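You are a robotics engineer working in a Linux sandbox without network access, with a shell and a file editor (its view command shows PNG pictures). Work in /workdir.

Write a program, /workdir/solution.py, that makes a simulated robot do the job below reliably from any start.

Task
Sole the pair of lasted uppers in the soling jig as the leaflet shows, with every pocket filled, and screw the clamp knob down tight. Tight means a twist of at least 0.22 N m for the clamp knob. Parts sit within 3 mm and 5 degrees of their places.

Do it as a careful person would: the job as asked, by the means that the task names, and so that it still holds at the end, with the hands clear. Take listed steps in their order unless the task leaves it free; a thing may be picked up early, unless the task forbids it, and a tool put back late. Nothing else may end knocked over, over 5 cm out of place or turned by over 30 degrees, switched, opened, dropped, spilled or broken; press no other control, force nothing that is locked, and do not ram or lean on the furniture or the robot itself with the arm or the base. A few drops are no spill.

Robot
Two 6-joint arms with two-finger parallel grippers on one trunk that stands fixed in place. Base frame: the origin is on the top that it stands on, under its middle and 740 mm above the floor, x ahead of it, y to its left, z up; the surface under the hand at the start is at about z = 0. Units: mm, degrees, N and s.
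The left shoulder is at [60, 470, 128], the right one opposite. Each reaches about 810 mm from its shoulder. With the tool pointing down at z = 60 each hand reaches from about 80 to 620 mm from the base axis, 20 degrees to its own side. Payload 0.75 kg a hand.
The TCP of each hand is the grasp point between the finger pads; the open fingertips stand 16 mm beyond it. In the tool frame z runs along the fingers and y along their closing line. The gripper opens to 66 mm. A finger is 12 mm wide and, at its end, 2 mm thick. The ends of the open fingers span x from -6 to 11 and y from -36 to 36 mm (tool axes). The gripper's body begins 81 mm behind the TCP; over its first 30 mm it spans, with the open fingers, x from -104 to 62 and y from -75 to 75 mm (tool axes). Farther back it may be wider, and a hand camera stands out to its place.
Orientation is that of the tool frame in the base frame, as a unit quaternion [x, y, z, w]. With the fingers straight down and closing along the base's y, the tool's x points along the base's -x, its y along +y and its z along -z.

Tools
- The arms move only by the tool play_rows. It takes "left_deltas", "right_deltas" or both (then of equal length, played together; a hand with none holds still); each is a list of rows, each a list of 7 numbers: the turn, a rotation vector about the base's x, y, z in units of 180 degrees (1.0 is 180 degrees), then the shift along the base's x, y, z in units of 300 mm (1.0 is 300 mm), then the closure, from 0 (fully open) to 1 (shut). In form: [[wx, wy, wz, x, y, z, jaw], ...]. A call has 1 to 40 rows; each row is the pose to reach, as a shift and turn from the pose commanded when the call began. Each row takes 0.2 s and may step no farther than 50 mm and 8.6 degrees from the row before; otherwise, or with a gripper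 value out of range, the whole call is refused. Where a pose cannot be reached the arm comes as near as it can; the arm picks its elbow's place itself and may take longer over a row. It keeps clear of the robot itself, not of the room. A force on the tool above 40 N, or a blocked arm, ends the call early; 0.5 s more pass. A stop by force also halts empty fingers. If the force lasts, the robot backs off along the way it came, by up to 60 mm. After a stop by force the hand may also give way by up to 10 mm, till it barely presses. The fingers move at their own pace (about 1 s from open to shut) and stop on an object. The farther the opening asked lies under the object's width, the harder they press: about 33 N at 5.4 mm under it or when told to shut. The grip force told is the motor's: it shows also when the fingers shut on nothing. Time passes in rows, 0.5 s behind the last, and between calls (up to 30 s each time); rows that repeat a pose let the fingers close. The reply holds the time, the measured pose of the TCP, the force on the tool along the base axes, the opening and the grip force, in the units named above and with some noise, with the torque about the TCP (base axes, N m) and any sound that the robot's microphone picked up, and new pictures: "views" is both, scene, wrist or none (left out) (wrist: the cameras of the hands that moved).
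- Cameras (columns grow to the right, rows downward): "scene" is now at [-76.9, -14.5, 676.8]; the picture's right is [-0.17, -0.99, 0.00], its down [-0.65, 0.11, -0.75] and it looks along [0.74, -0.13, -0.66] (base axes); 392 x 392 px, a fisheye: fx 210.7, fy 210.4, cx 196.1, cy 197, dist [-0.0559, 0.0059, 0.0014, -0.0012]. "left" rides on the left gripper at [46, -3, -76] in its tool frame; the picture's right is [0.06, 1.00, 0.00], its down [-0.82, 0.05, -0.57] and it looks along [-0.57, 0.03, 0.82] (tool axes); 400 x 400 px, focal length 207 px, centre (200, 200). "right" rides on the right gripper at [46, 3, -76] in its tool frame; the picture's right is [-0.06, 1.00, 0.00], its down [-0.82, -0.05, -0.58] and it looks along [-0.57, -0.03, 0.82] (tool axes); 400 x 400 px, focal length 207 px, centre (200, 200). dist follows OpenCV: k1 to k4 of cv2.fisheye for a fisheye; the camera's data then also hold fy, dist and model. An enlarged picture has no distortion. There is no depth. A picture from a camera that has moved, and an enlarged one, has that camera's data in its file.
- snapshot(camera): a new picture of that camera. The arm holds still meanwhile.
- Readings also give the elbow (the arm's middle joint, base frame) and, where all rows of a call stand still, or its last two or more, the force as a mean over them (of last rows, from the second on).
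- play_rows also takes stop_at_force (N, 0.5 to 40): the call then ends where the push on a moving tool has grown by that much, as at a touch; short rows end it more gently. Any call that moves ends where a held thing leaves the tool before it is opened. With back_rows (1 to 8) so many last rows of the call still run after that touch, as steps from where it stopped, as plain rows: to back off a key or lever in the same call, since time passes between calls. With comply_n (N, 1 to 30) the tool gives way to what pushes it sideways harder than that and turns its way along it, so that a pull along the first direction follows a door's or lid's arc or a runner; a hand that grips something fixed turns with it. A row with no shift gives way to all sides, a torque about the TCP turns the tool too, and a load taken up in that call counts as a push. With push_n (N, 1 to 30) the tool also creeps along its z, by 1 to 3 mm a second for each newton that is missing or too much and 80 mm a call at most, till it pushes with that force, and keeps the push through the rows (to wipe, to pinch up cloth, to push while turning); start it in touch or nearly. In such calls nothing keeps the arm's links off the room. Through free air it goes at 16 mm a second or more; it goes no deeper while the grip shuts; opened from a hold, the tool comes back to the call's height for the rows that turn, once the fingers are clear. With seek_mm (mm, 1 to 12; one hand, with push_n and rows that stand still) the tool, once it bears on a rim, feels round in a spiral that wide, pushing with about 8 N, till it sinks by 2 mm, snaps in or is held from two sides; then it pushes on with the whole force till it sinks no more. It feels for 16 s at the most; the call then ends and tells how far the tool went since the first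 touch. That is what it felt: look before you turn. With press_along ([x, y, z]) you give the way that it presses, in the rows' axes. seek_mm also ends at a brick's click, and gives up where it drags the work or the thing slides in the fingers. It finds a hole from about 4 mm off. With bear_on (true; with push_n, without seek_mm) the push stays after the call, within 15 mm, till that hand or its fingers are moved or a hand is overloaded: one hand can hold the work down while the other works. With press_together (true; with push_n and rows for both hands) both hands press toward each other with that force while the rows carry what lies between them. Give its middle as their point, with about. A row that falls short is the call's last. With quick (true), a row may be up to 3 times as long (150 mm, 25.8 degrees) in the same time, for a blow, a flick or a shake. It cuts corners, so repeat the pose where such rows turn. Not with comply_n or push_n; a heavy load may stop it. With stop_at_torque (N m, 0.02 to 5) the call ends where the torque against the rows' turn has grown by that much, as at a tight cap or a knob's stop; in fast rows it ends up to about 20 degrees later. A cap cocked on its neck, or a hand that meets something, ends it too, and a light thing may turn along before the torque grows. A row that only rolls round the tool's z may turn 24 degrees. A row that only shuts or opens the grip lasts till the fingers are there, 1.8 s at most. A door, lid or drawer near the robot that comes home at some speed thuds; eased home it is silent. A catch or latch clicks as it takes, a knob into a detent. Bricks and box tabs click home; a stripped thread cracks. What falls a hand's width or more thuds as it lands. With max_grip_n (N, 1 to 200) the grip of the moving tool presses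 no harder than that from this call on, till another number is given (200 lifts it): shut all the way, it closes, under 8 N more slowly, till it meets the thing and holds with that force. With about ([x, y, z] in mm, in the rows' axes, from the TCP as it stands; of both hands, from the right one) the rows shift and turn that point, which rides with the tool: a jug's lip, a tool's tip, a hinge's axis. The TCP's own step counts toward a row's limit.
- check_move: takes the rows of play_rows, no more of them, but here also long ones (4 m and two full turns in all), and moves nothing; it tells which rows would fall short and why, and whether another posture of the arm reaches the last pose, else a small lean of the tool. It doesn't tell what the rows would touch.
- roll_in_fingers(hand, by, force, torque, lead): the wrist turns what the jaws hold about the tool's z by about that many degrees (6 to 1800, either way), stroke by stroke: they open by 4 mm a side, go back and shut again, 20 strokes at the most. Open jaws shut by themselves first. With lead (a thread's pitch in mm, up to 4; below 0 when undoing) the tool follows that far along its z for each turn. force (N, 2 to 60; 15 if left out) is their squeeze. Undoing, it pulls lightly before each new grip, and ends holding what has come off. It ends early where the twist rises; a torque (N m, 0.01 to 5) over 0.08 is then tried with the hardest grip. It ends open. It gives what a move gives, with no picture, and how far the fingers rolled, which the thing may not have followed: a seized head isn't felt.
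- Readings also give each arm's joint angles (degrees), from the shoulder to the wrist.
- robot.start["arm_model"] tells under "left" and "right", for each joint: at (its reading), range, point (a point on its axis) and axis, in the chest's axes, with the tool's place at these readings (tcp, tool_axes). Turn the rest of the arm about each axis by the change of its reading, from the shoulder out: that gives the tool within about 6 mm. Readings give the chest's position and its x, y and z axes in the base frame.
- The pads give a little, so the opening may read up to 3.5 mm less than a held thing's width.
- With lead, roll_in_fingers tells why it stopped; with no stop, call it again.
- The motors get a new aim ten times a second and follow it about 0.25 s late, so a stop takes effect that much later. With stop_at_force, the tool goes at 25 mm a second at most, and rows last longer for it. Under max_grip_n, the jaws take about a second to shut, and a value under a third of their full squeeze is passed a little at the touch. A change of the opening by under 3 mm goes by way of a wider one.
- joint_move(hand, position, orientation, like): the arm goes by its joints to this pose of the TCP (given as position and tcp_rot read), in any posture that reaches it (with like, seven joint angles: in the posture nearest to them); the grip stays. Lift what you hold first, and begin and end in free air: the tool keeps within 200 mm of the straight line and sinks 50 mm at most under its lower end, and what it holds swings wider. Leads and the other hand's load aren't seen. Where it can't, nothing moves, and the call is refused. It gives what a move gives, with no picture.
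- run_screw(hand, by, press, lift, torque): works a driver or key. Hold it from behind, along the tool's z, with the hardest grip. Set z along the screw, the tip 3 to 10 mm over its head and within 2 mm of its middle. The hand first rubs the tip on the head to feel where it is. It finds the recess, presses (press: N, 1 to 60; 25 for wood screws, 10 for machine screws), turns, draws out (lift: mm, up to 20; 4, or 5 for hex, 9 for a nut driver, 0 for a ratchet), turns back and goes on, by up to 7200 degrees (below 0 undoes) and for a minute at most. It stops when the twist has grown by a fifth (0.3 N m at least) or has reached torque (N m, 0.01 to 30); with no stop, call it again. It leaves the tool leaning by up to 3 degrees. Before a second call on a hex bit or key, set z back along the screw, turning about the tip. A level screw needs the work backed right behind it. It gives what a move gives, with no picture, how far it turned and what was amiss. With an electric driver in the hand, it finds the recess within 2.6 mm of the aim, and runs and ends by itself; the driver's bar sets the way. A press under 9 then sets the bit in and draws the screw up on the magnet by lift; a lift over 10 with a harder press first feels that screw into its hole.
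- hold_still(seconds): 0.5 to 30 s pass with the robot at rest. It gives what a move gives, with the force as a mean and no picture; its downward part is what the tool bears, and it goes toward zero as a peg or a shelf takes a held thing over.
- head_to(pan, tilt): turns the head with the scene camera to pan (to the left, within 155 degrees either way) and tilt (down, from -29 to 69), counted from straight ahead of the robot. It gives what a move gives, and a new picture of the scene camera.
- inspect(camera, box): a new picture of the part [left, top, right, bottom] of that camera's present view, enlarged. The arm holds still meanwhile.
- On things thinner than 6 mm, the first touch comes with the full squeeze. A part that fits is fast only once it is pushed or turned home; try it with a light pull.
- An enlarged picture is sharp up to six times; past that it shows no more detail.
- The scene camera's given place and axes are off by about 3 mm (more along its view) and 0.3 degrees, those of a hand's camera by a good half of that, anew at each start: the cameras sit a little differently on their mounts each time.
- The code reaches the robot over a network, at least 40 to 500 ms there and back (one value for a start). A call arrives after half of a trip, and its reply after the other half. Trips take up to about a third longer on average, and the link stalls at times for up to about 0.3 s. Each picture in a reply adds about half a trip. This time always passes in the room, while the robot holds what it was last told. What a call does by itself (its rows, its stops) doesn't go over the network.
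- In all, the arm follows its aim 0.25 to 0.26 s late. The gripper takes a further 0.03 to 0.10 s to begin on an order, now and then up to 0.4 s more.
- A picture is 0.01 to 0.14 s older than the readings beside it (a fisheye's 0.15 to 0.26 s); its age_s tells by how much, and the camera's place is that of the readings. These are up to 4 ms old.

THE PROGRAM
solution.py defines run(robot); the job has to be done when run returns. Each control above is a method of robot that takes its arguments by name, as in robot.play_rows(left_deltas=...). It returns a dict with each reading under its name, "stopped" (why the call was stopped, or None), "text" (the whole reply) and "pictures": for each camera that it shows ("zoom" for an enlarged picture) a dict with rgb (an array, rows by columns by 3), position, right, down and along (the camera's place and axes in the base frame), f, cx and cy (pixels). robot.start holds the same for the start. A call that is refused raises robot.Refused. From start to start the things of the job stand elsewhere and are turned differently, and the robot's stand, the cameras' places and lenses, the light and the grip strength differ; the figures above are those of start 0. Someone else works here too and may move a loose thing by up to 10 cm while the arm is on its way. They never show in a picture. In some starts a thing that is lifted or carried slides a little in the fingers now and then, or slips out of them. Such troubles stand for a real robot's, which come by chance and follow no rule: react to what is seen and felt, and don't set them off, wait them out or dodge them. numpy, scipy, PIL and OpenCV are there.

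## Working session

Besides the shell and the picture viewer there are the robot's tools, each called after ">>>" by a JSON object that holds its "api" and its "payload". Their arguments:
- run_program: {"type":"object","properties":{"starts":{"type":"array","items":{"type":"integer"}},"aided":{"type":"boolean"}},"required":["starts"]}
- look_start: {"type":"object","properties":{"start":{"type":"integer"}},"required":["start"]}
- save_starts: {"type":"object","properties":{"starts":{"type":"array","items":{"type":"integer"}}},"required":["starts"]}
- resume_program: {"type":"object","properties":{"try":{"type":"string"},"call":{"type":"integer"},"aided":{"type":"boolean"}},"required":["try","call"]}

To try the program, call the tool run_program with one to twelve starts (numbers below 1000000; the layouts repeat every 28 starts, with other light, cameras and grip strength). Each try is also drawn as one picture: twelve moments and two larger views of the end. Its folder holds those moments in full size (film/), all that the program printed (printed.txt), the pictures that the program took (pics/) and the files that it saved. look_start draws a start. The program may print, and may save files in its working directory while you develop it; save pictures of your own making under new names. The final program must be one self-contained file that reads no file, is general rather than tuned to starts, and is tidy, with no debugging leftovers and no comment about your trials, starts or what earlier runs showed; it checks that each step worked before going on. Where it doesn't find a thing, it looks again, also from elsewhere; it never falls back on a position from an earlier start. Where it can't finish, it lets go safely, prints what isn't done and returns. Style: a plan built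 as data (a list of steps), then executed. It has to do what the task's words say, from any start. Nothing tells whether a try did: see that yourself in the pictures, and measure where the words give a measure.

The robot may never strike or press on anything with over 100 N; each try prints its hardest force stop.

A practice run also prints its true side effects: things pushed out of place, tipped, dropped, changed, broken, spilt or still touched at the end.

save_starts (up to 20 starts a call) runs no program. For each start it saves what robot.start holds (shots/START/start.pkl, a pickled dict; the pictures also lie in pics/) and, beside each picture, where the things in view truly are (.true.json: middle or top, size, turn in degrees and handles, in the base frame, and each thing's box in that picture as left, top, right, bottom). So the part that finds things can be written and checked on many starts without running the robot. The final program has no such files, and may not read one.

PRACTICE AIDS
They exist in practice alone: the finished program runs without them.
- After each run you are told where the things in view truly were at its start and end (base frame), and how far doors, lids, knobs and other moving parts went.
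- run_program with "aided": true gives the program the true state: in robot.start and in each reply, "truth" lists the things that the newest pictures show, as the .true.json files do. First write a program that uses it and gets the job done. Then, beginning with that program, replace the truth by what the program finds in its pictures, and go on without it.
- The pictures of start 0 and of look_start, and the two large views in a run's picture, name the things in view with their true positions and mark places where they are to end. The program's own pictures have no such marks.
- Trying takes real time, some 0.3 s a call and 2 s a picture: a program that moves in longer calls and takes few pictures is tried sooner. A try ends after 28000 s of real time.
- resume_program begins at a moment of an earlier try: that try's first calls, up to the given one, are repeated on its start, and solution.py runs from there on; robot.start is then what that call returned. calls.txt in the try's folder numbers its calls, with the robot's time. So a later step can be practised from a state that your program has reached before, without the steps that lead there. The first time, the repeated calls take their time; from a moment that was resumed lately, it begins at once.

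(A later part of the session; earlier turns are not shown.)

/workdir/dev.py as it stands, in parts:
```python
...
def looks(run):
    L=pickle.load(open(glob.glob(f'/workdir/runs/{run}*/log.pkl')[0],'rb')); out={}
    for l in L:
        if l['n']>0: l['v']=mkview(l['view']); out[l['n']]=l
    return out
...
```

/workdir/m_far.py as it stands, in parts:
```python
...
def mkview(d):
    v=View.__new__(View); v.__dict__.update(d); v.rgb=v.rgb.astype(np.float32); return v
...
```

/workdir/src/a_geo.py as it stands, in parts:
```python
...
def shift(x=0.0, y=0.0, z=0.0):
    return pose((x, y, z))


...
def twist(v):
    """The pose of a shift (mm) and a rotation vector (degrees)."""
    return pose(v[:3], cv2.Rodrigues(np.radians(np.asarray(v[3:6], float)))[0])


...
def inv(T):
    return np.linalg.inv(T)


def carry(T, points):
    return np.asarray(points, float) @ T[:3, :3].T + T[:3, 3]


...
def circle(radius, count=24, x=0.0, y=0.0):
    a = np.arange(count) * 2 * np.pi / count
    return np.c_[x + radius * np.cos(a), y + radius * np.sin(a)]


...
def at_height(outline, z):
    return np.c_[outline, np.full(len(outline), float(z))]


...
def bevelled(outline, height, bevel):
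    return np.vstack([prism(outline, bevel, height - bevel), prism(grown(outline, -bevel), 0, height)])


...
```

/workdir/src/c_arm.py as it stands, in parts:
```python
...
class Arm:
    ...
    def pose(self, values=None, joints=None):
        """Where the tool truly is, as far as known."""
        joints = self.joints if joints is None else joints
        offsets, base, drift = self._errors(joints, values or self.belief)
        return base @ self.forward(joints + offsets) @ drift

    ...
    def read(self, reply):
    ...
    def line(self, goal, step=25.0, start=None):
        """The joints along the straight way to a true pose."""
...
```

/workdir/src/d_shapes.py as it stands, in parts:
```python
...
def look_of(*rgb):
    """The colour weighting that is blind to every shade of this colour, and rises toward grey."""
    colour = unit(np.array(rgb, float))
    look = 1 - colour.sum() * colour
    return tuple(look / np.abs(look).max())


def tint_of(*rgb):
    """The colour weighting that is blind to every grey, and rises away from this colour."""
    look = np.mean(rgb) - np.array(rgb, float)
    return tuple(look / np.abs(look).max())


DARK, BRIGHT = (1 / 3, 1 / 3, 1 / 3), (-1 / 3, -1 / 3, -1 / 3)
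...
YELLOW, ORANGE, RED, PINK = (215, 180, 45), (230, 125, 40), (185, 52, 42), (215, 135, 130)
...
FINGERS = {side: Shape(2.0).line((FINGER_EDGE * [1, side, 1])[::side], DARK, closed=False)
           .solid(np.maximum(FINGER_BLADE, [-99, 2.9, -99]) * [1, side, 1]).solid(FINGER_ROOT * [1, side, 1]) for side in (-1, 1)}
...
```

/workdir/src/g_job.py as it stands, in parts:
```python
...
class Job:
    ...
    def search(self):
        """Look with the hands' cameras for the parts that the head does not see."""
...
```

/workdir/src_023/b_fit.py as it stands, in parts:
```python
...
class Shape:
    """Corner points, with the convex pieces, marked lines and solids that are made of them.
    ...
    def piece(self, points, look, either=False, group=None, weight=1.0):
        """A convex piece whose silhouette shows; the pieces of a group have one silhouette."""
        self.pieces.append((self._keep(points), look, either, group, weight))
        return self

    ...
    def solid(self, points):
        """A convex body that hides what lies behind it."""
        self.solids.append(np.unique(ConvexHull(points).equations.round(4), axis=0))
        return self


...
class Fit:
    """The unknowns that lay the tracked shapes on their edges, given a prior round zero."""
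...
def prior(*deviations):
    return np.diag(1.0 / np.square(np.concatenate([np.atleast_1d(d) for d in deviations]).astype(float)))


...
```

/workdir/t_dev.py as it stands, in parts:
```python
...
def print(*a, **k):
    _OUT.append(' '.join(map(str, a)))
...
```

View /tmp/m.png

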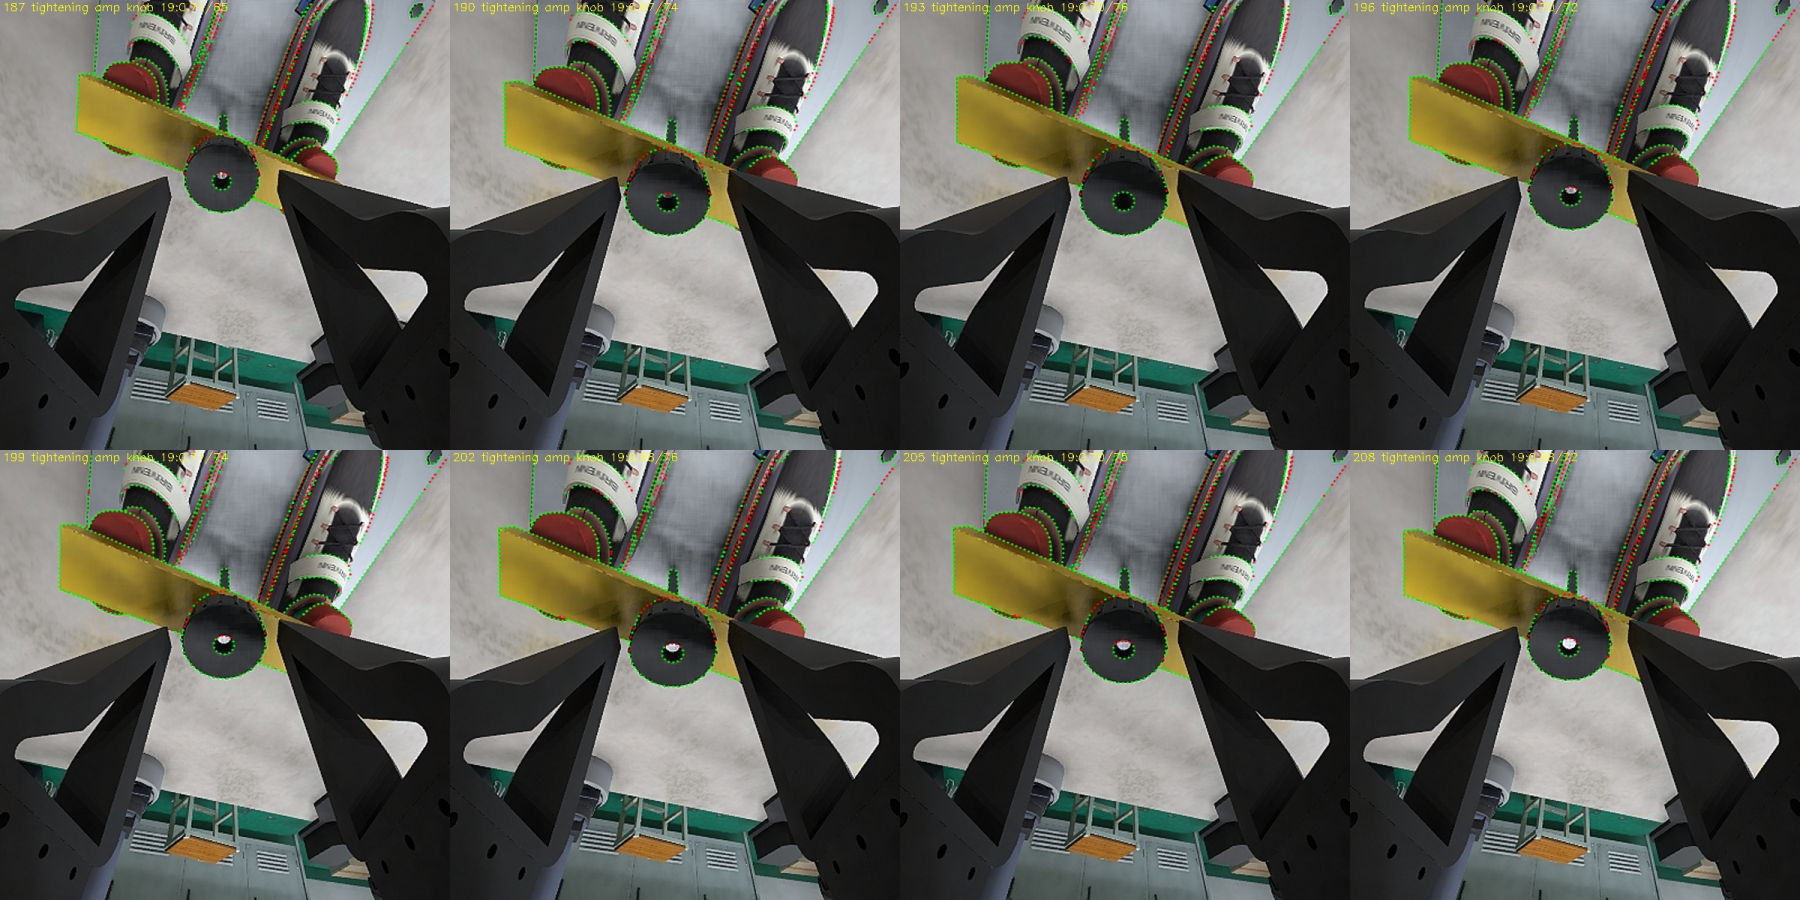

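```bash
cd /workdir; cat m_c.py; grep -A40 -m1 "== left outer pad" runs/028_start15/out.txt | cut -c1-150; grep -A45 -m1 "== left heel pad" runs/028_start10/out.txt | cut -c1-150
```

```text
exec(open('m_ref.py').read())
# m_c.py half run n n n run n n : crops round the first thing in focus
half=float(sys.argv[1]); ims=[]
for a in sys.argv[2:]:
    if '_' in a: L=looks(a); continue
    for n in range(int(a.split('-')[0]),int(a.split('-')[-1])+1):
        l=L[n]; ims.append(crop(l,l['focus'][0],half=half,out=450))
sheet(ims,4)
== left outer pad call 197 t 403
  choice cushion pad 9 [109. 167.] left cost 4.6 w 18 lean 0 
  L76 shion pad 9:0.89/38 sur 1.1 arm [0.2 0.1 0.1] own [-1.6 -2.9  0.   0.  -0.  -0.1]
  L77 shion pad 9:0.91/56 sur 0.5 arm [0.  0.  0.1] own [-0.  -0.4  0.   0.  -0.  -0.4]
  gap 0.0 -> 16.6 25.4N z 21.7 F [-0.07 -2.25  7.  ]
  L78 shion pad 9:0.72/60 t midsole 2:0.87/401 sur 4.7 arm [0.3 1.  0.4] own [ 0.4  0.   1.4  0.  -0.   0. ]
  L79 shion pad 9:0.52/60 t midsole 2:0.87/408 sur 2.1 arm [ 0.2  0.1 -0.1] own [-0.1  0.1  0.3  0.  -0.   0. ]
  L80 shion pad 9:0.52/60 t midsole 2:0.87/408 sur 2.1 arm [ 0.2  0.1 -0.1] own [-0.1  0.1  0.3 -0.  -0.   0. ]
  L81 shion pad 9:0.52/60 t midsole 2:0.87/408 sur 2.1 arm [ 0.2  0.1 -0.1] own [-0.1  0.1  0.3 -0.  -0.   0. ]
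  L82 shion pad 9:0.56/36 t midsole 2:0.82/384 sur 5.2 arm [-0.2  0.1 -0.7] own [-0. -0. -0.  0.  0.  0.]
  L83 shion pad 9:0.56/36 t midsole 2:0.82/384 sur 5.2 arm [-0.2  0.1 -0.7] own [-0.  -0.  -0.1  0.   0.   0. ]
  L84 shion pad 9:0.56/36 t midsole 2:0.82/384 sur 5.2 arm [-0.2  0.1 -0.7] own [-0.  -0.  -0.1  0.   0.   0. ]
   miss [-1.1 -0.5  5.7 -0.6  0.5 -0.1] proud 1.4 stop 4.3 [-12.3  13.4   4.9]
  gap 22.9 -> 22.9 0.6N z 48.6 F [-7.91  8.51  3.65]
  gap 1.0 -> 0.0 20.7N z 60.9 F [-14.25  15.64  -3.11]
   touch 6.1 [-12.1  15.4   3.3]
   touch 6.7 [-15.6  19.3   4.8]
   touch 6.5 [-15.9  17.3   4.3]
left outer pad: the cushion pad is not flush with its pocket
  found: missing [] raised [('cushion pad 9', 451.0, 49.0, 22.0)]
== left outer pad call 230 t 466
  L85 shion pad 9:0.85/18 sur 3.2 arm [-0.4 -1.   0.5] own [ 0.1 -1.2  1.6  0.3 -0.3  0.3]
  L86 shion pad 9:0.65/26 sur 2.6 arm [0.  0.6 0. ] own [-0.1  1.   2.4  0.1 -0.1 -0.8]
  L87 shion pad 9:0.65/26 sur 2.6 arm [0.  0.6 0. ] own [-0.1  1.   2.4  0.1 -0.1 -0.8]
  L88 shion pad 9:0.65/26 sur 2.6 arm [0.  0.6 0. ] own [-0.1  1.   2.4  0.1 -0.1 -0.8]
  L89 shion pad 9:0.93/16 sur 3.3 arm [0.1 0.5 0.5] own [ 0.3  0.1 -0.6  0.2 -2.5 -0.1]
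  examined cushion pad 9 [451.1  49.5  25. ] 74 tilt 3.0 [0.89 0.98 0.91 5.14 4.73 5.43]
  choice cushion pad 9 [451.  50.] left cost 11.1 w 18 lean 6 RELAY
  L90 shion pad 9:0.67/22 sur 4.2 arm [-0.7  1.4  0.8] own [ 0.3  0.4  0.1  0.5 -0.  -0.4]
  L91 shion pad 9:0.67/22 sur 4.2 arm [-0.7  1.4  0.8] own [ 0.3  0.4  0.1  0.5 -0.  -0.4]
  L92 shion pad 9:0.67/22 sur 4.2 arm [-0.7  1.4  0.8] own [ 0.3  0.4  0.1  0.5 -0.  -0.4]
  L93 shion pad 9:0.63/32 sur 2.8 arm [ 0.4 -0.3 -0.6] own [-0.7 -0.3 -0.1  1.3  0.7  0.2]
  L94 shion pad 9:0.57/32 sur 2.8 arm [ 0.4 -0.2 -0.6] own [-0.7 -0.1 -0.   0.9  1.   1.4]
  L95 shion pad 9:0.57/32 sur 2.8 arm [ 0.4 -0.2 -0.6] own [-0.7 -0.1 -0.   0.9  1.   1.4]
  gap 0.0 -> 16.5 26.2N z 49.8 F [ 1.42 -1.56  4.51]
  STOP play_rows stopped in row 4 (left hand): the held thing left the tool; the commanded pose is now the measured one
left outer pad: the move ended early: stopped in row 4 (left hand): the held thing left the tool; the commanded pose is now the measured one
  gap 8.2 -> 8.1 0.1N z 71.9 F [-4.83  4.81 -0.39]
  found: missing [] raised [('cushion pad 13', 446.0, 49.0, 32.0)]
== left outer pad call 255 t 522
  L96 hion pad 13:0.77/34 sur 2.6 arm [ 0.  -0.8  0.1] own [ 4.5  1.2 -2.4  0.2 -2.1  1. ]
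== left heel pad call 252 t 464
  choice cushion pad 8 [218. 437.] left cost 4.6 w 18 lean 6 
  L78 shion pad 8:0.88/40 sur 0.6 arm [-0. -0.  0.] own [ 0.7 -1.6  0.   0.   0.  -0.6]
  L79 shion pad 8:0.98/58 sur 0.7 arm [-0. -0. -0.] own [ 0.4  0.  -0.   0.   0.   4.1]
  gap 0.0 -> 16.5 20.3N z 25.7 F [ 9.64 -0.46 -1.91]
  L80 shion pad 8:0.79/60 t midsole 2:0.82/268 sur 5.4 arm [-1.  -0.4  0.5] own [-1.  -0.1  1.1  0.  -0.  -0. ]
  L81 shion pad 8:0.66/56 t midsole 2:0.66/215 sur 2.3 arm [-0.1 -0.3 -0.1] own [-0.3 -0.1  0.4  0.   0.   0. ]
  L82 shion pad 8:0.68/54 t midsole 2:0.66/215 sur 2.4 arm [-0.1 -0.3 -0.1] own [-0.3 -0.1  0.4  0.   0.   0. ]
  L83 shion pad 8:0.68/54 t midsole 2:0.66/215 sur 2.4 arm [-0.1 -0.3 -0.1] own [-0.3 -0.1  0.4  0.   0.   0. ]
  L84 shion pad 8:0.42/30 t midsole 2:0.22/200 sur 5.8 arm [-0.9  0.2 -0.2] own [-0.1 -0.   0.3 -0.  -0.   0. ]
  L85 shion pad 8:0.42/30 t midsole 2:0.22/200 sur 5.8 arm [-0.9  0.2 -0.2] own [-0.1 -0.   0.3 -0.  -0.   0. ]
  L86 shion pad 8:0.42/30 t midsole 2:0.22/200 sur 5.8 arm [-0.9  0.2 -0.2] own [-0.1 -0.   0.3 -0.  -0.   0. ]
   miss [-0.1 -0.5  3.3 -0.4  0.1  0. ] proud 2.0 stop 1.3 [-4.9  9.3  9.8]
  L87 shion pad 8:0.48/60 t midsole 2:0.56/212 sur 3.4 arm [-0.2  0.2  0.3] own [ 0.1  0.4  0.  -0.1  0.  -0. ]
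  L88 shion pad 8:0.48/60 t midsole 2:0.56/212 sur 3.4 arm [-0.2  0.2  0.3] own [ 0.1  0.4 -0.  -0.1  0.  -0. ]
  L89 shion pad 8:0.48/60 t midsole 2:0.56/212 sur 3.4 arm [-0.2  0.2  0.3] own [ 0.1  0.4 -0.  -0.1  0.  -0. ]
  L90 shion pad 8:0.53/32 t midsole 2:0.43/184 sur 2.1 arm [-0.1 -0.1  0. ] own [-0.  -0.  -0.1  0.  -0.  -0. ]
  L91 shion pad 8:0.53/32 t midsole 2:0.43/184 sur 2.1 arm [-0.1 -0.1  0. ] own [-0.  -0.  -0.1  0.  -0.  -0. ]
  L92 shion pad 8:0.53/32 t midsole 2:0.43/184 sur 2.1 arm [-0.1 -0.1  0. ] own [-0.  -0.  -0.1  0.  -0.  -0. ]
   miss [-2.7  0.3  3.3 -0.3  0.2 -0.1] proud 2.3 stop 1.0 [-4.7 10.3  5.5]
  L93 shion pad 8:0.42/60 t midsole 2:0.61/209 sur 2.5 arm [-0.2  0.1  0.3] own [ 0.2  0.2 -0.2 -0.1  0.   0. ]
  L94 shion pad 8:0.42/60 t midsole 2:0.61/209 sur 2.5 arm [-0.2  0.1  0.3] own [ 0.2  0.2 -0.2 -0.1  0.   0. ]
  L95 shion pad 8:0.42/60 t midsole 2:0.61/209 sur 2.5 arm [-0.2  0.1  0.3] own [ 0.2  0.2 -0.2 -0.1  0.   0. ]
  L96 shion pad 8:0.54/30 t midsole 2:0.39/189 sur 2.4 arm [-0.2 -0.1 -0.1] own [-0.  -0.1 -0.1 -0.   0.  -0. ]
  L97 shion pad 8:0.54/30 t midsole 2:0.39/189 sur 2.4 arm [-0.2 -0.1 -0.1] own [-0.  -0.1 -0.1 -0.   0.  -0. ]
  L98 shion pad 8:0.54/30 t midsole 2:0.39/189 sur 2.4 arm [-0.2 -0.1 -0.1] own [-0.  -0.1 -0.1 -0.   0.  -0. ]
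   miss [-1.5  0.3  1.7 -0.3  0.2 -0. ] proud 0.4 stop 1.3 [-2.6  6.9  9.4]
  gap 22.9 -> 23.1 0.0N z 48.8 F [-2.51  5.39  4.13]
  gap 1.0 -> 0.3 15.6N z 65.9 F [ 0.19  0.86 -6.35]
   touch 5.6 [ 1.7 -3.2 11.9]
   touch 4.9 [-2.5  5.2  7.7]
   touch 4.8 [-3.2  5.2  8.5]
left heel pad: the cushion pad is not flush with its pocket
  found: missing [] raised [('cushion pad 8', 253.0, 43.0, 21.0)]
== left heel pad call 295 t 551
  L99 shion pad 8:0.81/18 sur 2.8 arm [-0.4 -0.6  0.3] own [ 0.2 -0.6  1.6  0.2 -0.2  0.2]
  L100 shion pad 8:0.68/22 sur 3.9 arm [-0.5 -0.6  0.8] own [-0.1  0.6  1.5  0.5 -0.8  0.3]
  L101 shion pad 8:0.68/22 sur 3.9 arm [-0.5 -0.6  0.8] own [-0.1  0.6  1.5  0.5 -0.8  0.3]
  L102 shion pad 8:0.68/22 sur 3.9 arm [-0.5 -0.6  0.8] own [-0.1  0.6  1.5  0.5 -0.8  0.3]
  L103 shion pad 8:0.89/16 sur 3.4 arm [-0.5 -1.  -0.2] own [ 0.4 -0.1 -0.5 -0.2 -2.2 -0.4]
  examined cushion pad 8 [252.8  43.8  24. ] 75 tilt 3.3 [0.87 0.96 0.93 5.11 4.74 5.52]
  choice cushion pad 8 [253.  44.] left cost 10.6 w 18 lean 0 RELAY
  L104 shion pad 8:0.59/22 sur 4.8 arm [-1.5 -0.3  0.8] own [-0.1  0.6  0.  -0.3  0.4  0.5]
  L105 shion pad 8:0.59/22 sur 4.8 arm [-1.5 -0.3  0.8] own [-0.1  0.6  0.  -0.3  0.4  0.5]
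  L106 shion pad 8:0.59/22 sur 4.8 arm [-1.5 -0.3  0.8] own [-0.1  0.6  0.  -0.3  0.4  0.5]
  L107 shion pad 8:0.60/30 sur 2.1 arm [-0.3 -0.4 -0.1] own [-0.3 -0.5 -0.2  0.   1.5 -0.3]
```

```bash
cd /workdir; python m_c.py 30 028_start15 77 78 79 82 85 86 89 93 028_start10 79 80 81 84 96 99 100 103
```

```text
(no output)
```

View /tmp/m.png

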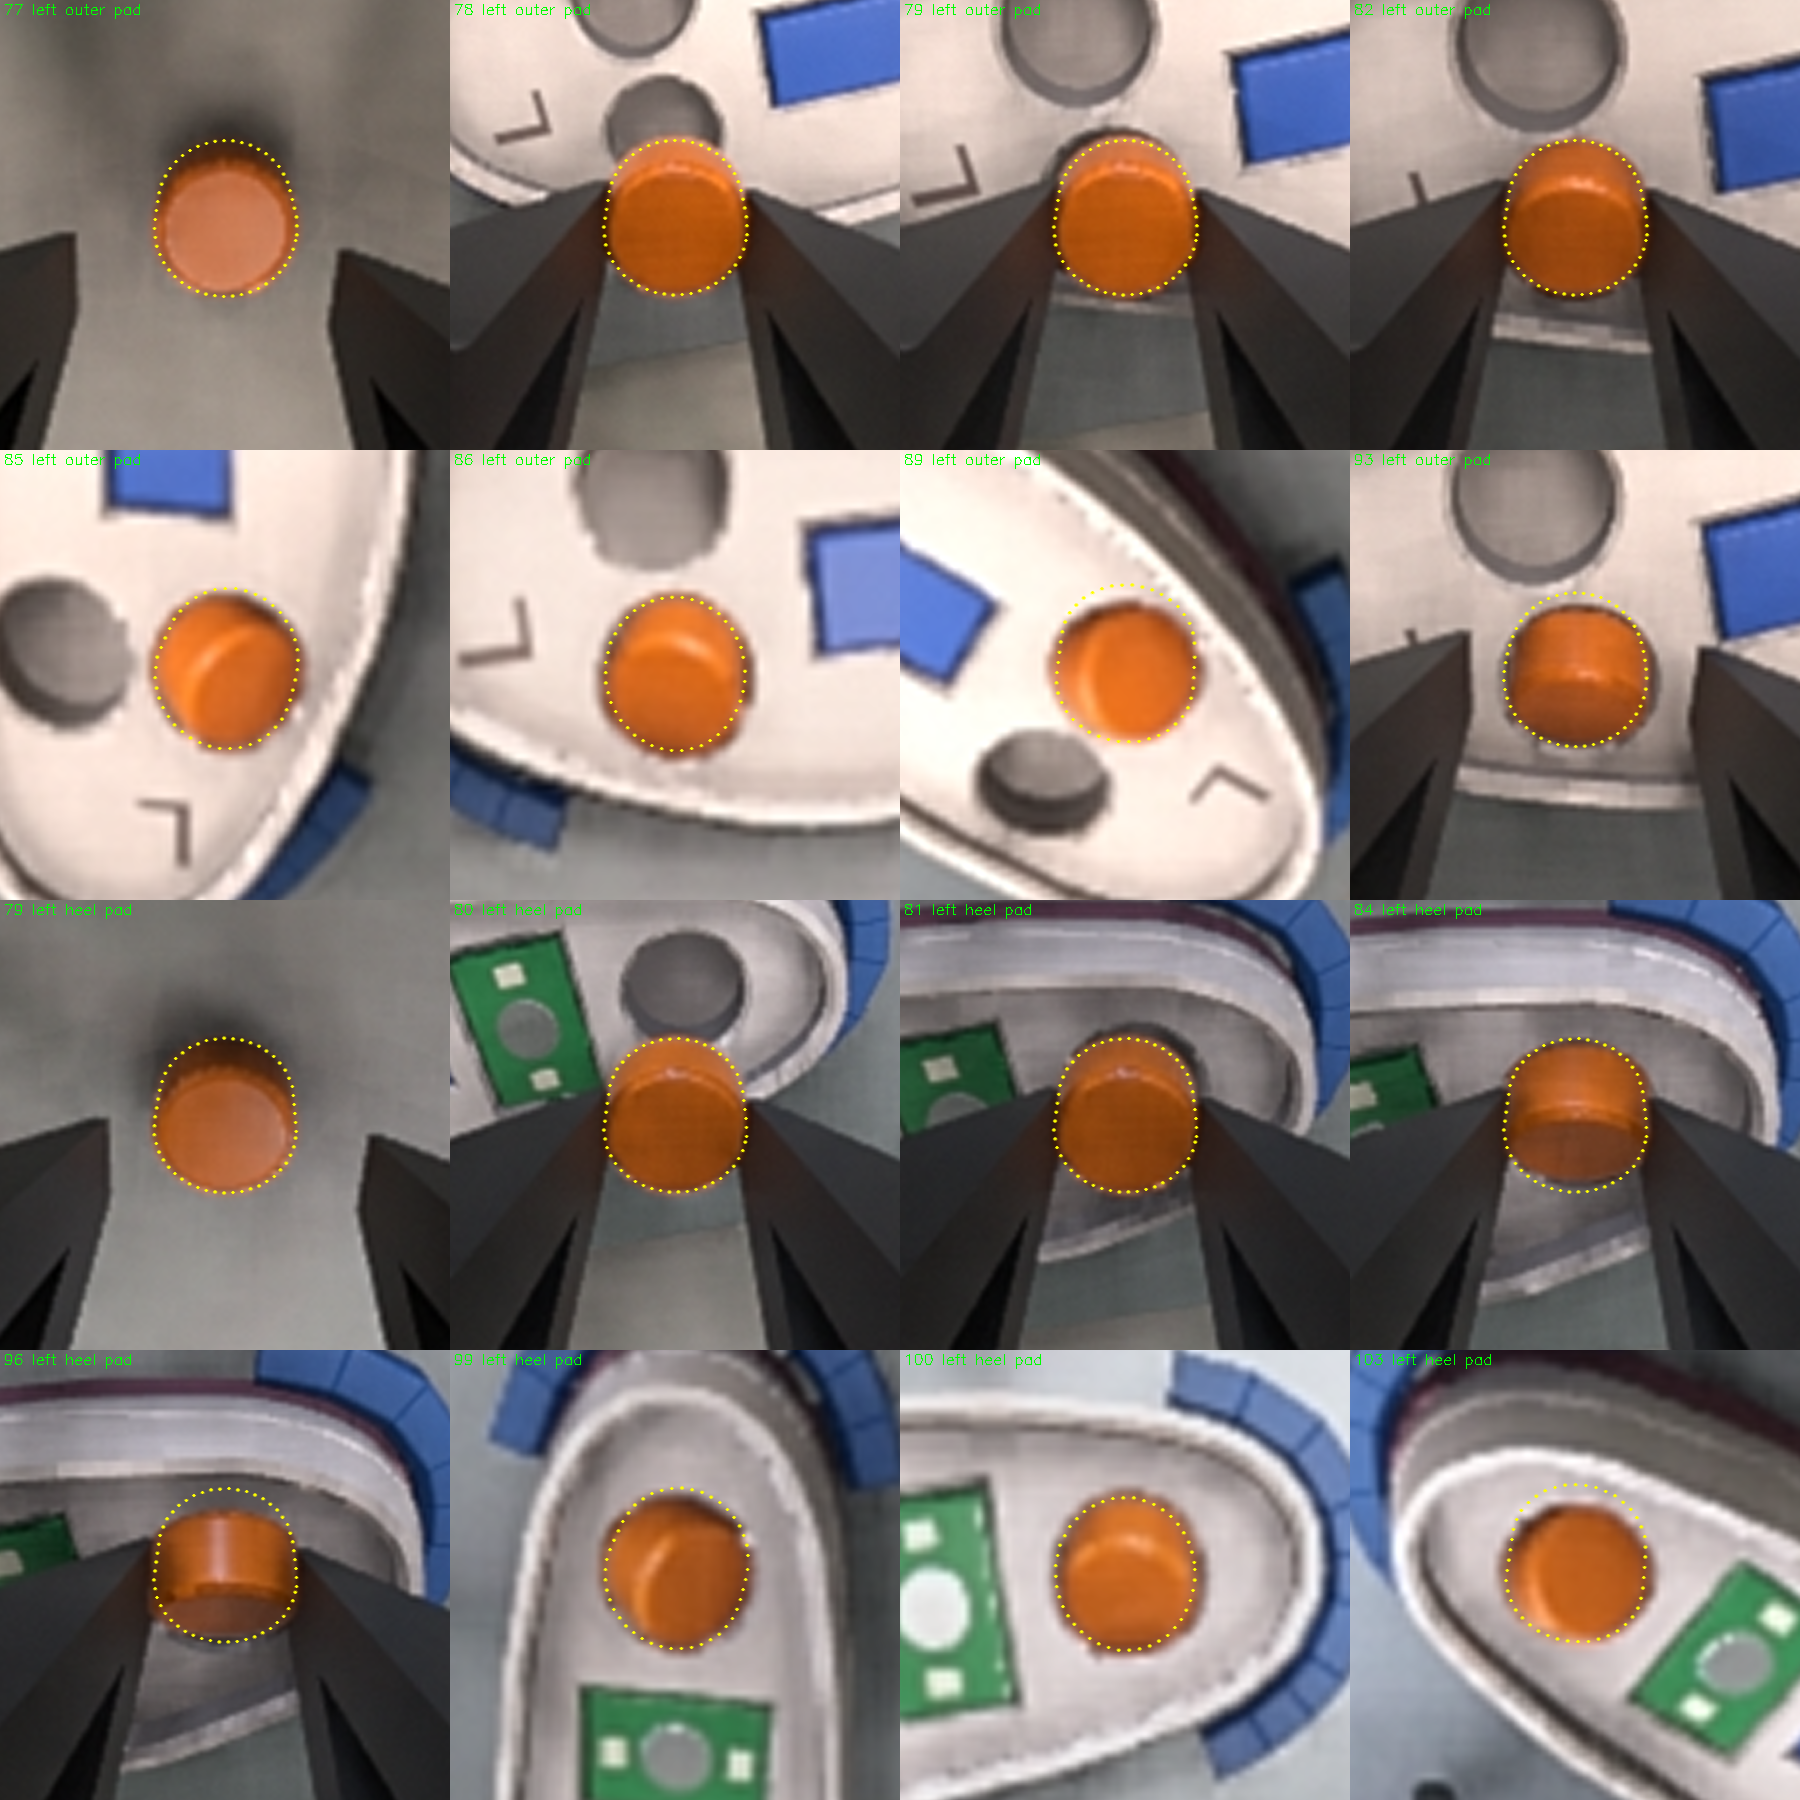

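```bash
cd /workdir; cat > m_st.py <<'EOF'
import glob,re,sys,numpy as np
np.set_printoptions(precision=2,suppress=True,linewidth=200)
R={}
for f in sorted(glob.glob(f'runs/{sys.argv[1]}*/out.txt')):
    for blk in open(f).read().split('== ')[1:]:
        name=blk.split(' call')[0]; kind=name.split()[-1]
        if kind not in('pad','shank','light') or 'miss' not in blk: continue
        L=blk.split('\n'); i=max(k for k,l in enumerate(L) if l.startswith('  gap 0.0'))
        z=float(re.search(r' z ([-\d.]+)',L[i]).group(1)); g=float(re.search(r'([\d.]+)N',L[i]).group(1))
        own=np.array(re.search(r'own \[(.*)\]',L[i+1]).group(1).split(),float)
        ms=[(np.array(re.search(r'\[(.*?)\]',l).group(1).split(),float),float(l.split('proud')[1].split()[0]),float(l.split('stop')[1].split()[0])) for l in L if l.startswith('   miss')]
        t=[float(l.split()[1]) for l in L if l.startswith('   touch')]
        if not ms: continue
        R.setdefault(kind,[]).append([z,g,*own[:3],*ms[0][0][:2],ms[0][1],ms[0][2],len(ms),*ms[-1][0][:2],t[0] if t else np.nan])
        if kind=='pad' and len(sys.argv)>2: print(f[9:17],name[:12],np.array(R[kind][-1]))
print('z grip own(x y z) miss0(x y) proud stop n last(x y) touch')
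for k,v in R.items(): v=np.array(v); print(k,len(v),np.nanmean(v,0),'\n    sd',np.nanstd(v,0))
EOF
python m_st.py 028 1
```

```text
Traceback (most recent call last):
  File "/workdir/m_st.py", line 10, in <module>
    own=np.array(re.search(r'own \[(.*)\]',L[i+1]).group(1).split(),float)
                 ^^^^^^^^^^^^^^^^^^^^^^^^^^^^^^^^^^^^^^^
AttributeError: 'NoneType' object has no attribute 'group'
```

```bash
cd /workdir; sed -i "s/        z=float(re.search/        if 'own' not in L[i+1]: continue\n        z=float(re.search/" m_st.py; python m_st.py 028 1
```

```text
Traceback (most recent call last):
  File "/workdir/m_st.py", line 8, in <module>
    L=blk.split('\n'); i=max(k for k,l in enumerate(L) if l.startswith('  gap 0.0'))
                         ~~~^^^^^^^^^^^^^^^^^^^^^^^^^^^^^^^^^^^^^^^^^^^^^^^^^^^^^^^^
ValueError: max() iterable argument is empty
```

```bash
cd /workdir; sed -i "s/or 'miss' not in blk/or '   miss' not in blk/" m_st.py; python m_st.py 028 1
```

```text
start10/ left heel pa [25.7 20.3 -1.  -0.1  1.1 -0.1 -0.5  2.   1.3  3.  -1.5  0.3  5.6]
start11/ left heel pa [21.1 32.9 -0.9  0.1  0.9 -2.2 -0.3  2.6  4.6  3.   0.6 -0.3 -0.1]
start11/ left outer p [22.1 32.7 -1.8 -0.   1.3 -0.9 -0.9  4.6  4.4  3.   1.3 -0.4 -0.6]
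start11/ left inner p [22.3 33.4 -2.2  0.2 -0.2 -3.  -0.9  4.4  2.9  2.   0.5 -0.8  0.5]
start11/ right heel p [22.8 33.  -0.6  0.1  1.3  0.   0.2 -0.4  4.6  1.   0.   0.2 -0.8]
start11/ right outer  [22.1 32.7 -0.9 -0.2  0.6  1.2  0.6  1.1  5.2  1.   1.2  0.6 -1.4]
start11/ right inner  [22.6 33.3 -0.7 -0.3  0.7  0.8  0.6 -0.8  4.1  1.   0.8  0.6 -1.7]
start13/ left heel pa [21.9 32.9  0.7  0.2  2.   0.  -0.8  0.3  2.7  1.   0.  -0.8 -0.8]
start13/ left outer p [20.9 33.3 -1.4  0.4  1.1  1.3 -0.3 -1.4  5.1  1.   1.3 -0.3  1.4]
start13/ left inner p [21.9 33.1 -0.4  0.1  1.   0.7 -0.3  0.2  3.2  1.   0.7 -0.3  1.6]
start13/ right heel p [20.5 33.2 -2.  -0.2  2.2 -1.5  1.8  3.1  2.8  3.   0.5  0.2 -0.1]
start13/ right outer  [22.5 32.6 -0.7  0.   0.9  0.6  0.7 -1.2  4.2  1.   0.6  0.7 -1.6]
start13/ right inner  [20.8 33.  -1.7 -0.1 -1.1 -1.5  2.2  2.7  5.3  2.   0.3 -0.3 -0.9]
start14/ left heel pa [21.5 31.  -0.7  0.1  0.5 -0.1  0.2  1.6  4.8  1.  -0.1  0.2 -0.2]
start14/ left outer p [22.9 31.4 -0.7 -0.1 -0.9  1.5  0.1 -0.8  6.4  1.   1.5  0.1 -1.3]
start14/ left inner p [20.6 30.7 -1.8 -0.1  0.8 -0.2 -0.2  0.5  4.9  1.  -0.2 -0.2 -0.2]
start14/ right heel p [21.1 30.9 -0.1 -0.2  0.6  0.1  0.3 -0.1  4.8  1.   0.1  0.3 -1.1]
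start14/ right outer  [24.1 31.3 -1.  -0.3  0.8  0.5 -0.5 -1.2  3.   1.   0.5 -0.5 -1.7]
start14/ right inner  [21.5 31.2 -0.4 -0.3 -0.7 -0.7  0.2 -0.   5.6  1.  -0.7  0.2 -1.3]
start15/ left heel pa [22.1 25.8 -0.4  0.1  0.7  0.6  0.9 -0.6  4.4  1.   0.6  0.9 -1. ]
start15/ left outer p [21.7 25.4  0.4  0.   1.4 -1.1 -0.5  1.4  4.3  1.  -1.1 -0.5  6.1]
start16/ left heel pa [22.2 33.4 -0.1  0.5  0.1  1.3 -0.5 -1.3  5.9  1.   1.3 -0.5 -2.3]
start16/ left outer p [21.  32.7 -1.7  0.3  0.8  1.6  0.1 -1.6  5.4  1.   1.6  0.1 -2.3]
start16/ left inner p [22.2 32.8  0.3  0.3  1.6  1.4 -0.5 -0.   2.3  1.   1.4 -0.5 -1.5]
start16/ right heel p [23.  33.   0.1  0.2  0.8 -0.2 -0.  -0.6  4.5  1.  -0.2 -0.  -1.6]
start16/ right outer  [23.3 33.2 -1.3  0.3  0.5 -2.6 -0.7  4.8  3.8  2.   0.7  0.  -1.7]
start16/ right inner  [21.3 32.9 -0.2  0.1  0.9 -0.4  0.1 -0.2  4.3  1.  -0.4  0.1 -1. ]
start2/o left heel pa [23.6 29.   2.2  0.1  0.7  1.8  1.1 -1.2  3.6  1.   1.8  1.1 -2.1]
start2/o left outer p [22.  28.9 -0.4  0.2  1.4  1.1 -0.4 -1.7  4.1  1.   1.1 -0.4 -2.2]
start2/o left inner p [21.  29.2  0.4  0.1  0.9  0.  -0.6 -0.   5.2  1.   0.  -0.6 -1.2]
start2/o right heel p [21.  28.9 -0.7 -0.1  1.4  0.4  0.5 -0.9  3.3  1.   0.4  0.5 -1.4]
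start2/o right outer  [22.2 28.5 -0.1 -0.   0.4  1.   0.5 -2.2  4.9  1.   1.   0.5 -2.8]
start2/o right inner  [21.5 28.7  0.5  0.1  1.2 -0.  -0.5 -1.2  3.9  1.  -0.  -0.5 -2.3]
start3/o left heel pa [20.2 33.3 -1.   0.2  0.6  1.3 -0.6 -0.6  5.3  1.   1.3 -0.6 -1.1]
start3/o left outer p [21.8 33.3 -1.5  0.4  0.5  1.8 -0.2 -2.   4.9  1.   1.8 -0.2 -2.2]
start3/o left inner p [22.7 33.   0.6  0.3  1.6  2.1 -0.5  0.4  1.6  3.   1.4 -0.1 -0.6]
start3/o right heel p [24.2 33.  -0.5 -0.2  0.1  3.  -1.3 -1.3  4.8  2.   0.6 -0.2 -1.5]
start3/o right outer  [22.8 33.  -1.2 -0.   0.9  1.4  0.  -1.3  4.   1.   1.4  0.  -2. ]
start3/o right inner  [22.7 32.5  0.1  0.3  0.5  0.6  0.4  0.1  3.6  1.   0.6  0.4 -0.1]
start4/o left heel pa [24.8 32.8 -0.8  0.2  1.1  0.7  0.4 -0.8  0.5  1.   0.7  0.4 -1.4]
start4/o left outer p [21.2 32.9  1.1  0.1  1.8  1.8  0.7 -1.4  4.5  1.   1.8  0.7 -2.1]
start4/o left inner p [23.9 33.1  0.3 -0.4  2.5  1.2  0.8 -1.6  2.2  1.   1.2  0.8 -2.6]
start4/o right heel p [23.4 32.7  1.3  0.   0.4  2.5  0.6 -1.3  5.   2.   1.7  0.6 -1.2]
start4/o right outer  [22.2 32.7  0.3  0.2  1.4  0.9  0.2 -1.4  4.   1.   0.9  0.2 -2. ]
start4/o right inner  [24.5 33.4 -0.   0.1  1.5  3.1 -0.  -1.2  2.   2.   0.7  0.1 -1.9]
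start6/o left heel pa [24.1 29.5  0.9  0.5  1.6  1.1 -0.4 -0.7  2.3  1.   1.1 -0.4 -1.3]
start6/o left outer p [21.7 30.2  1.2  0.6  2.3  2.  -0.4 -0.2  1.7  1.   2.  -0.4 -1.2]
start6/o left inner p [22.3 30.   1.   0.5  1.6  1.3 -1.1  0.2  2.4  1.   1.3 -1.1 -0.6]
start6/o right heel p [20.9 30.2 -1.1 -0.1  2.2  0.6  0.1  0.9  2.7  1.   0.6  0.1 -1.1]
start6/o right outer  [23.9 29.5 -1.6  0.1  0.7  0.4  0.6 -1.1  2.9  1.   0.4  0.6 -1.4]
start6/o right inner  [20.8 29.7  0.3 -0.1  0.5 -0.6 -0.2  0.7  5.2  1.  -0.6 -0.2 -1.1]
start8/o left heel pa [20.3 32.4 -1.3  0.1  0.8  0.8  0.2 -0.2  5.3  1.   0.8  0.2 -0.5]
start8/o left outer p [24.6 32.8 -0.8  0.1  0.9  0.8 -1.  -0.9  2.   1.   0.8 -1.  -1. ]
start8/o left inner p [21.4 32.9 -1.   0.2  1.4  0.2 -0.9  2.1  3.3  3.   1.  -0.5 -0.5]
start8/o right heel p [19.8 33.3 -0.1  0.1  0.5 -0.2 -0.4 -1.1  6.2  1.  -0.2 -0.4 -1.7]
start8/o right outer  [21.7 33.4  0.3  0.1  0.9  0.7  0.1  1.3  4.9  1.   0.7  0.1  4.1]
start8/o right inner  [20.7 33.3  0.4 -0.1  0.9 -0.2  0.3 -1.1  4.9  1.  -0.2  0.3 -1.9]
z grip own(x y z) miss0(x y) proud stop n last(x y) touch
shank 23 [22.63 30.37  0.16  0.05  0.57  0.3   0.02  0.33  4.51  1.35  0.13  0.62 -1.4 ] 
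    sd [0.98 3.97 1.05 0.11 0.47 0.87 1.39 2.19 0.98 0.7  0.7  0.5  0.55]
light 22 [23.73 30.34 -0.12  0.05  0.6   0.06  0.84  0.35  4.12  1.18  0.17  0.78 -1.07] 
    sd [1.79 4.06 1.23 0.11 0.92 1.17 0.84 2.12 1.56 0.39 0.67 0.48 0.78]
pad 57 [22.17 31.55 -0.39  0.08  0.93  0.5  -0.02 -0.01  3.96  1.32  0.66 -0.02 -0.86] 
    sd [1.29 2.44 0.93 0.22 0.7  1.22 0.67 1.63 1.31 0.65 0.75 0.49 1.69]
```

```bash
cd /workdir; cat m_ref.py; cat > m_tilt.py <<'EOF'
exec(open('m_ref.py').read())
import re
def shape_of(r,inner):
    body=bevelled(circle(r),10,1.0); s=Shape(0.3).piece(body,look_of(*ORANGE)).solid(body); s.piece(body,tint_of(*ORANGE),weight=0.5)
    if inner: s.line(at_height(circle(r-0.6),9.7),DARK,True,inner)
    return s
def test(l,shape,tilts=(-45,-30,-15,0,15,30,45)):
    view=l['view'] if isinstance(l['view'],View) else mkview(l['view']); name=l['focus'][0]; P=l['things'][name][1]; back=inv(l['cam']); tool=l['tool']
    pivot=pose(carry(P,[0,0,6.5]),tool[:3,:3]); out=[]
    covers=[(view,FINGERS[s],back@tool@shift(y=s*l['gap']/2),False) for s in (-1,1)]
    for t in tilts:
        def lay(x): return [(view,shape,back@pivot@twist([x[0],x[1],x[2],0,t+x[3],0])@inv(pivot)@P,True)]+covers
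        f=Fit(lay,np.zeros(4),prior(1.5,0.7,1.5,5),(4,2)); out.append((f.merit,t+f.x[3],*f.x[:3]))
    return np.array(out)
if __name__=='__main__':
  for inner in (0,0.7):
    sh=shape_of(8.83,inner); print('inner',inner)
    for run,ns in (('028_start15',(78,79,82)),('028_start10',(80,81,84,87,90,93,96))):
        L=looks(run)
        for n in ns: o=test(L[n],sh); print(run,n,o[:,0].round(2),o[o[:,0].argmax()].round(1))
EOF
python m_tilt.py
```

```text
exec(open('dev.py').read())
def collect(runs,want,pred):
    """looks in which a thing whose kind name contains want lies still"""
    out=[]
    for r in runs:
        for n,l in looks(r).items():
            for name,(k,T) in l['things'].items():
                if want in k and pred(l,name,T):
                    C=inv(l['cam'])@T; u=l['v'].pixels(carry(C,[KIND[k].middle]))[0]
                    if 0<C[2,3]<300 and np.all(np.abs(u-l['v'].size/2)<170): out.append((l,name,k,T))
    return out
def mkobs(l,name,k,T,key,Tn,spread):
    v=l['v']; J=l['things']['jig'][1]; side=l['side']; M=inv(l['cam'])@l['tool']
    others=[(KIND[kk],TT) for nn,(kk,TT) in l['things'].items() if nn not in (name,'jig','leaflet') and norm(TT[:2,3]-T[:2,3])<140]
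    def layout(x,S):
        B=inv(l['cam']@twist(x[:6])); out=[(v,s,B@Tn@twist(x[6:12]),True) for s in S[key]] if isinstance(S.get(key),list) else [(v,S[n],B@Tn@twist(x[6:12]),True) for n in S if n.startswith(key)]
        out+=[(v,s,B@J,True) for s in JIG.shapes]+[(v,s,B@TT,False) for kk,TT in others for s in kk.shapes]
        return out+[(v,FINGERS[s],M@shift(y=s*l['gap']/2),False) for s in(-1,1)]
    return dict(x=np.zeros(12),info=prior([.7,.7,.7,.15,.15,.15],spread),layout=layout,l=l)
def show(obs,idx):
    sheet([cv2.resize(drawfit(O(obs[i]),obs[i]['l']['v'],1.5),(450,450),interpolation=cv2.INTER_AREA) for i in idx],4)
def level(T,z): return flat(T[0,3],T[1,3],z,yaw_of(T))
inner 0
028_start15 78 [0.65 0.58 0.73 0.73 0.7  0.61 0.49] [ 0.7 -8.6  0.7  0.  -0.9]
028_start15 79 [0.54 0.62 0.57 0.58 0.56 0.5  0.34] [  0.6 -28.7  -0.8   0.    0.3]
028_start15 82 [0.65 0.63 0.63 0.69 0.7  0.65 0.47] [ 0.7 13.5  0.3  0.  -1.6]
028_start10 80 [0.72 0.69 0.8  0.79 0.78 0.68 0.47] [  0.8 -10.9   0.7   0.   -0.6]
028_start10 81 [0.6  0.63 0.68 0.69 0.7  0.58 0.39] [ 0.7  9.7 -0.2  0.  -0.5]
028_start10 84 [0.53 0.55 0.52 0.64 0.71 0.7  0.69] [ 0.7 17.   0.1  0.2 -0.6]
028_start10 87 [0.47 0.47 0.41 0.46 0.58 0.59 0.6 ] [ 0.6 34.1  0.2 -0.2 -1.4]
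028_start10 90 [0.48 0.53 0.48 0.45 0.64 0.72 0.53] [ 0.7 34.  -1.1  0.  -0.9]
028_start10 93 [0.46 0.49 0.45 0.42 0.57 0.64 0.7 ] [ 0.7 44.7 -1.1 -0.  -0.2]
028_start10 96 [0.48 0.51 0.44 0.46 0.71 0.71 0.52] [ 0.7 32.8 -1.6 -0.2 -0.8]
inner 0.7
028_start15 78 [0.55 0.53 0.63 0.7  0.67 0.54 0.45] [ 0.7  2.1  0.   0.1 -0.3]
028_start15 79 [0.5  0.52 0.5  0.59 0.54 0.46 0.3 ] [ 0.6  1.3 -0.1  0.1 -0.1]
028_start15 82 [0.56 0.56 0.59 0.65 0.7  0.67 0.54] [ 0.7 14.9  0.4 -0.  -1.9]
028_start10 80 [0.58 0.58 0.71 0.77 0.77 0.63 0.58] [ 0.8  2.5 -0.  -0.  -0.2]
028_start10 81 [0.48 0.49 0.59 0.65 0.66 0.5  0.46] [ 0.7  3.8  0.2  0.  -0.6]
028_start10 84 [0.42 0.46 0.43 0.57 0.61 0.63 0.6 ] [ 0.6 22.6  0.6  0.2 -2. ]
028_start10 87 [0.43 0.45 0.41 0.4  0.6  0.61 0.57] [ 0.6 24.5  0.1 -0.  -0.9]
028_start10 90 [0.4  0.44 0.41 0.38 0.58 0.64 0.45] [ 0.6 32.7 -1.1  0.  -1.1]
028_start10 93 [0.33 0.37 0.36 0.36 0.59 0.65 0.39] [ 0.6 31.5 -1.6 -0.2 -0.8]
028_start10 96 [0.39 0.39 0.34 0.38 0.6  0.65 0.45] [ 0.6 32.6 -1.5 -0.2 -1.1]
```

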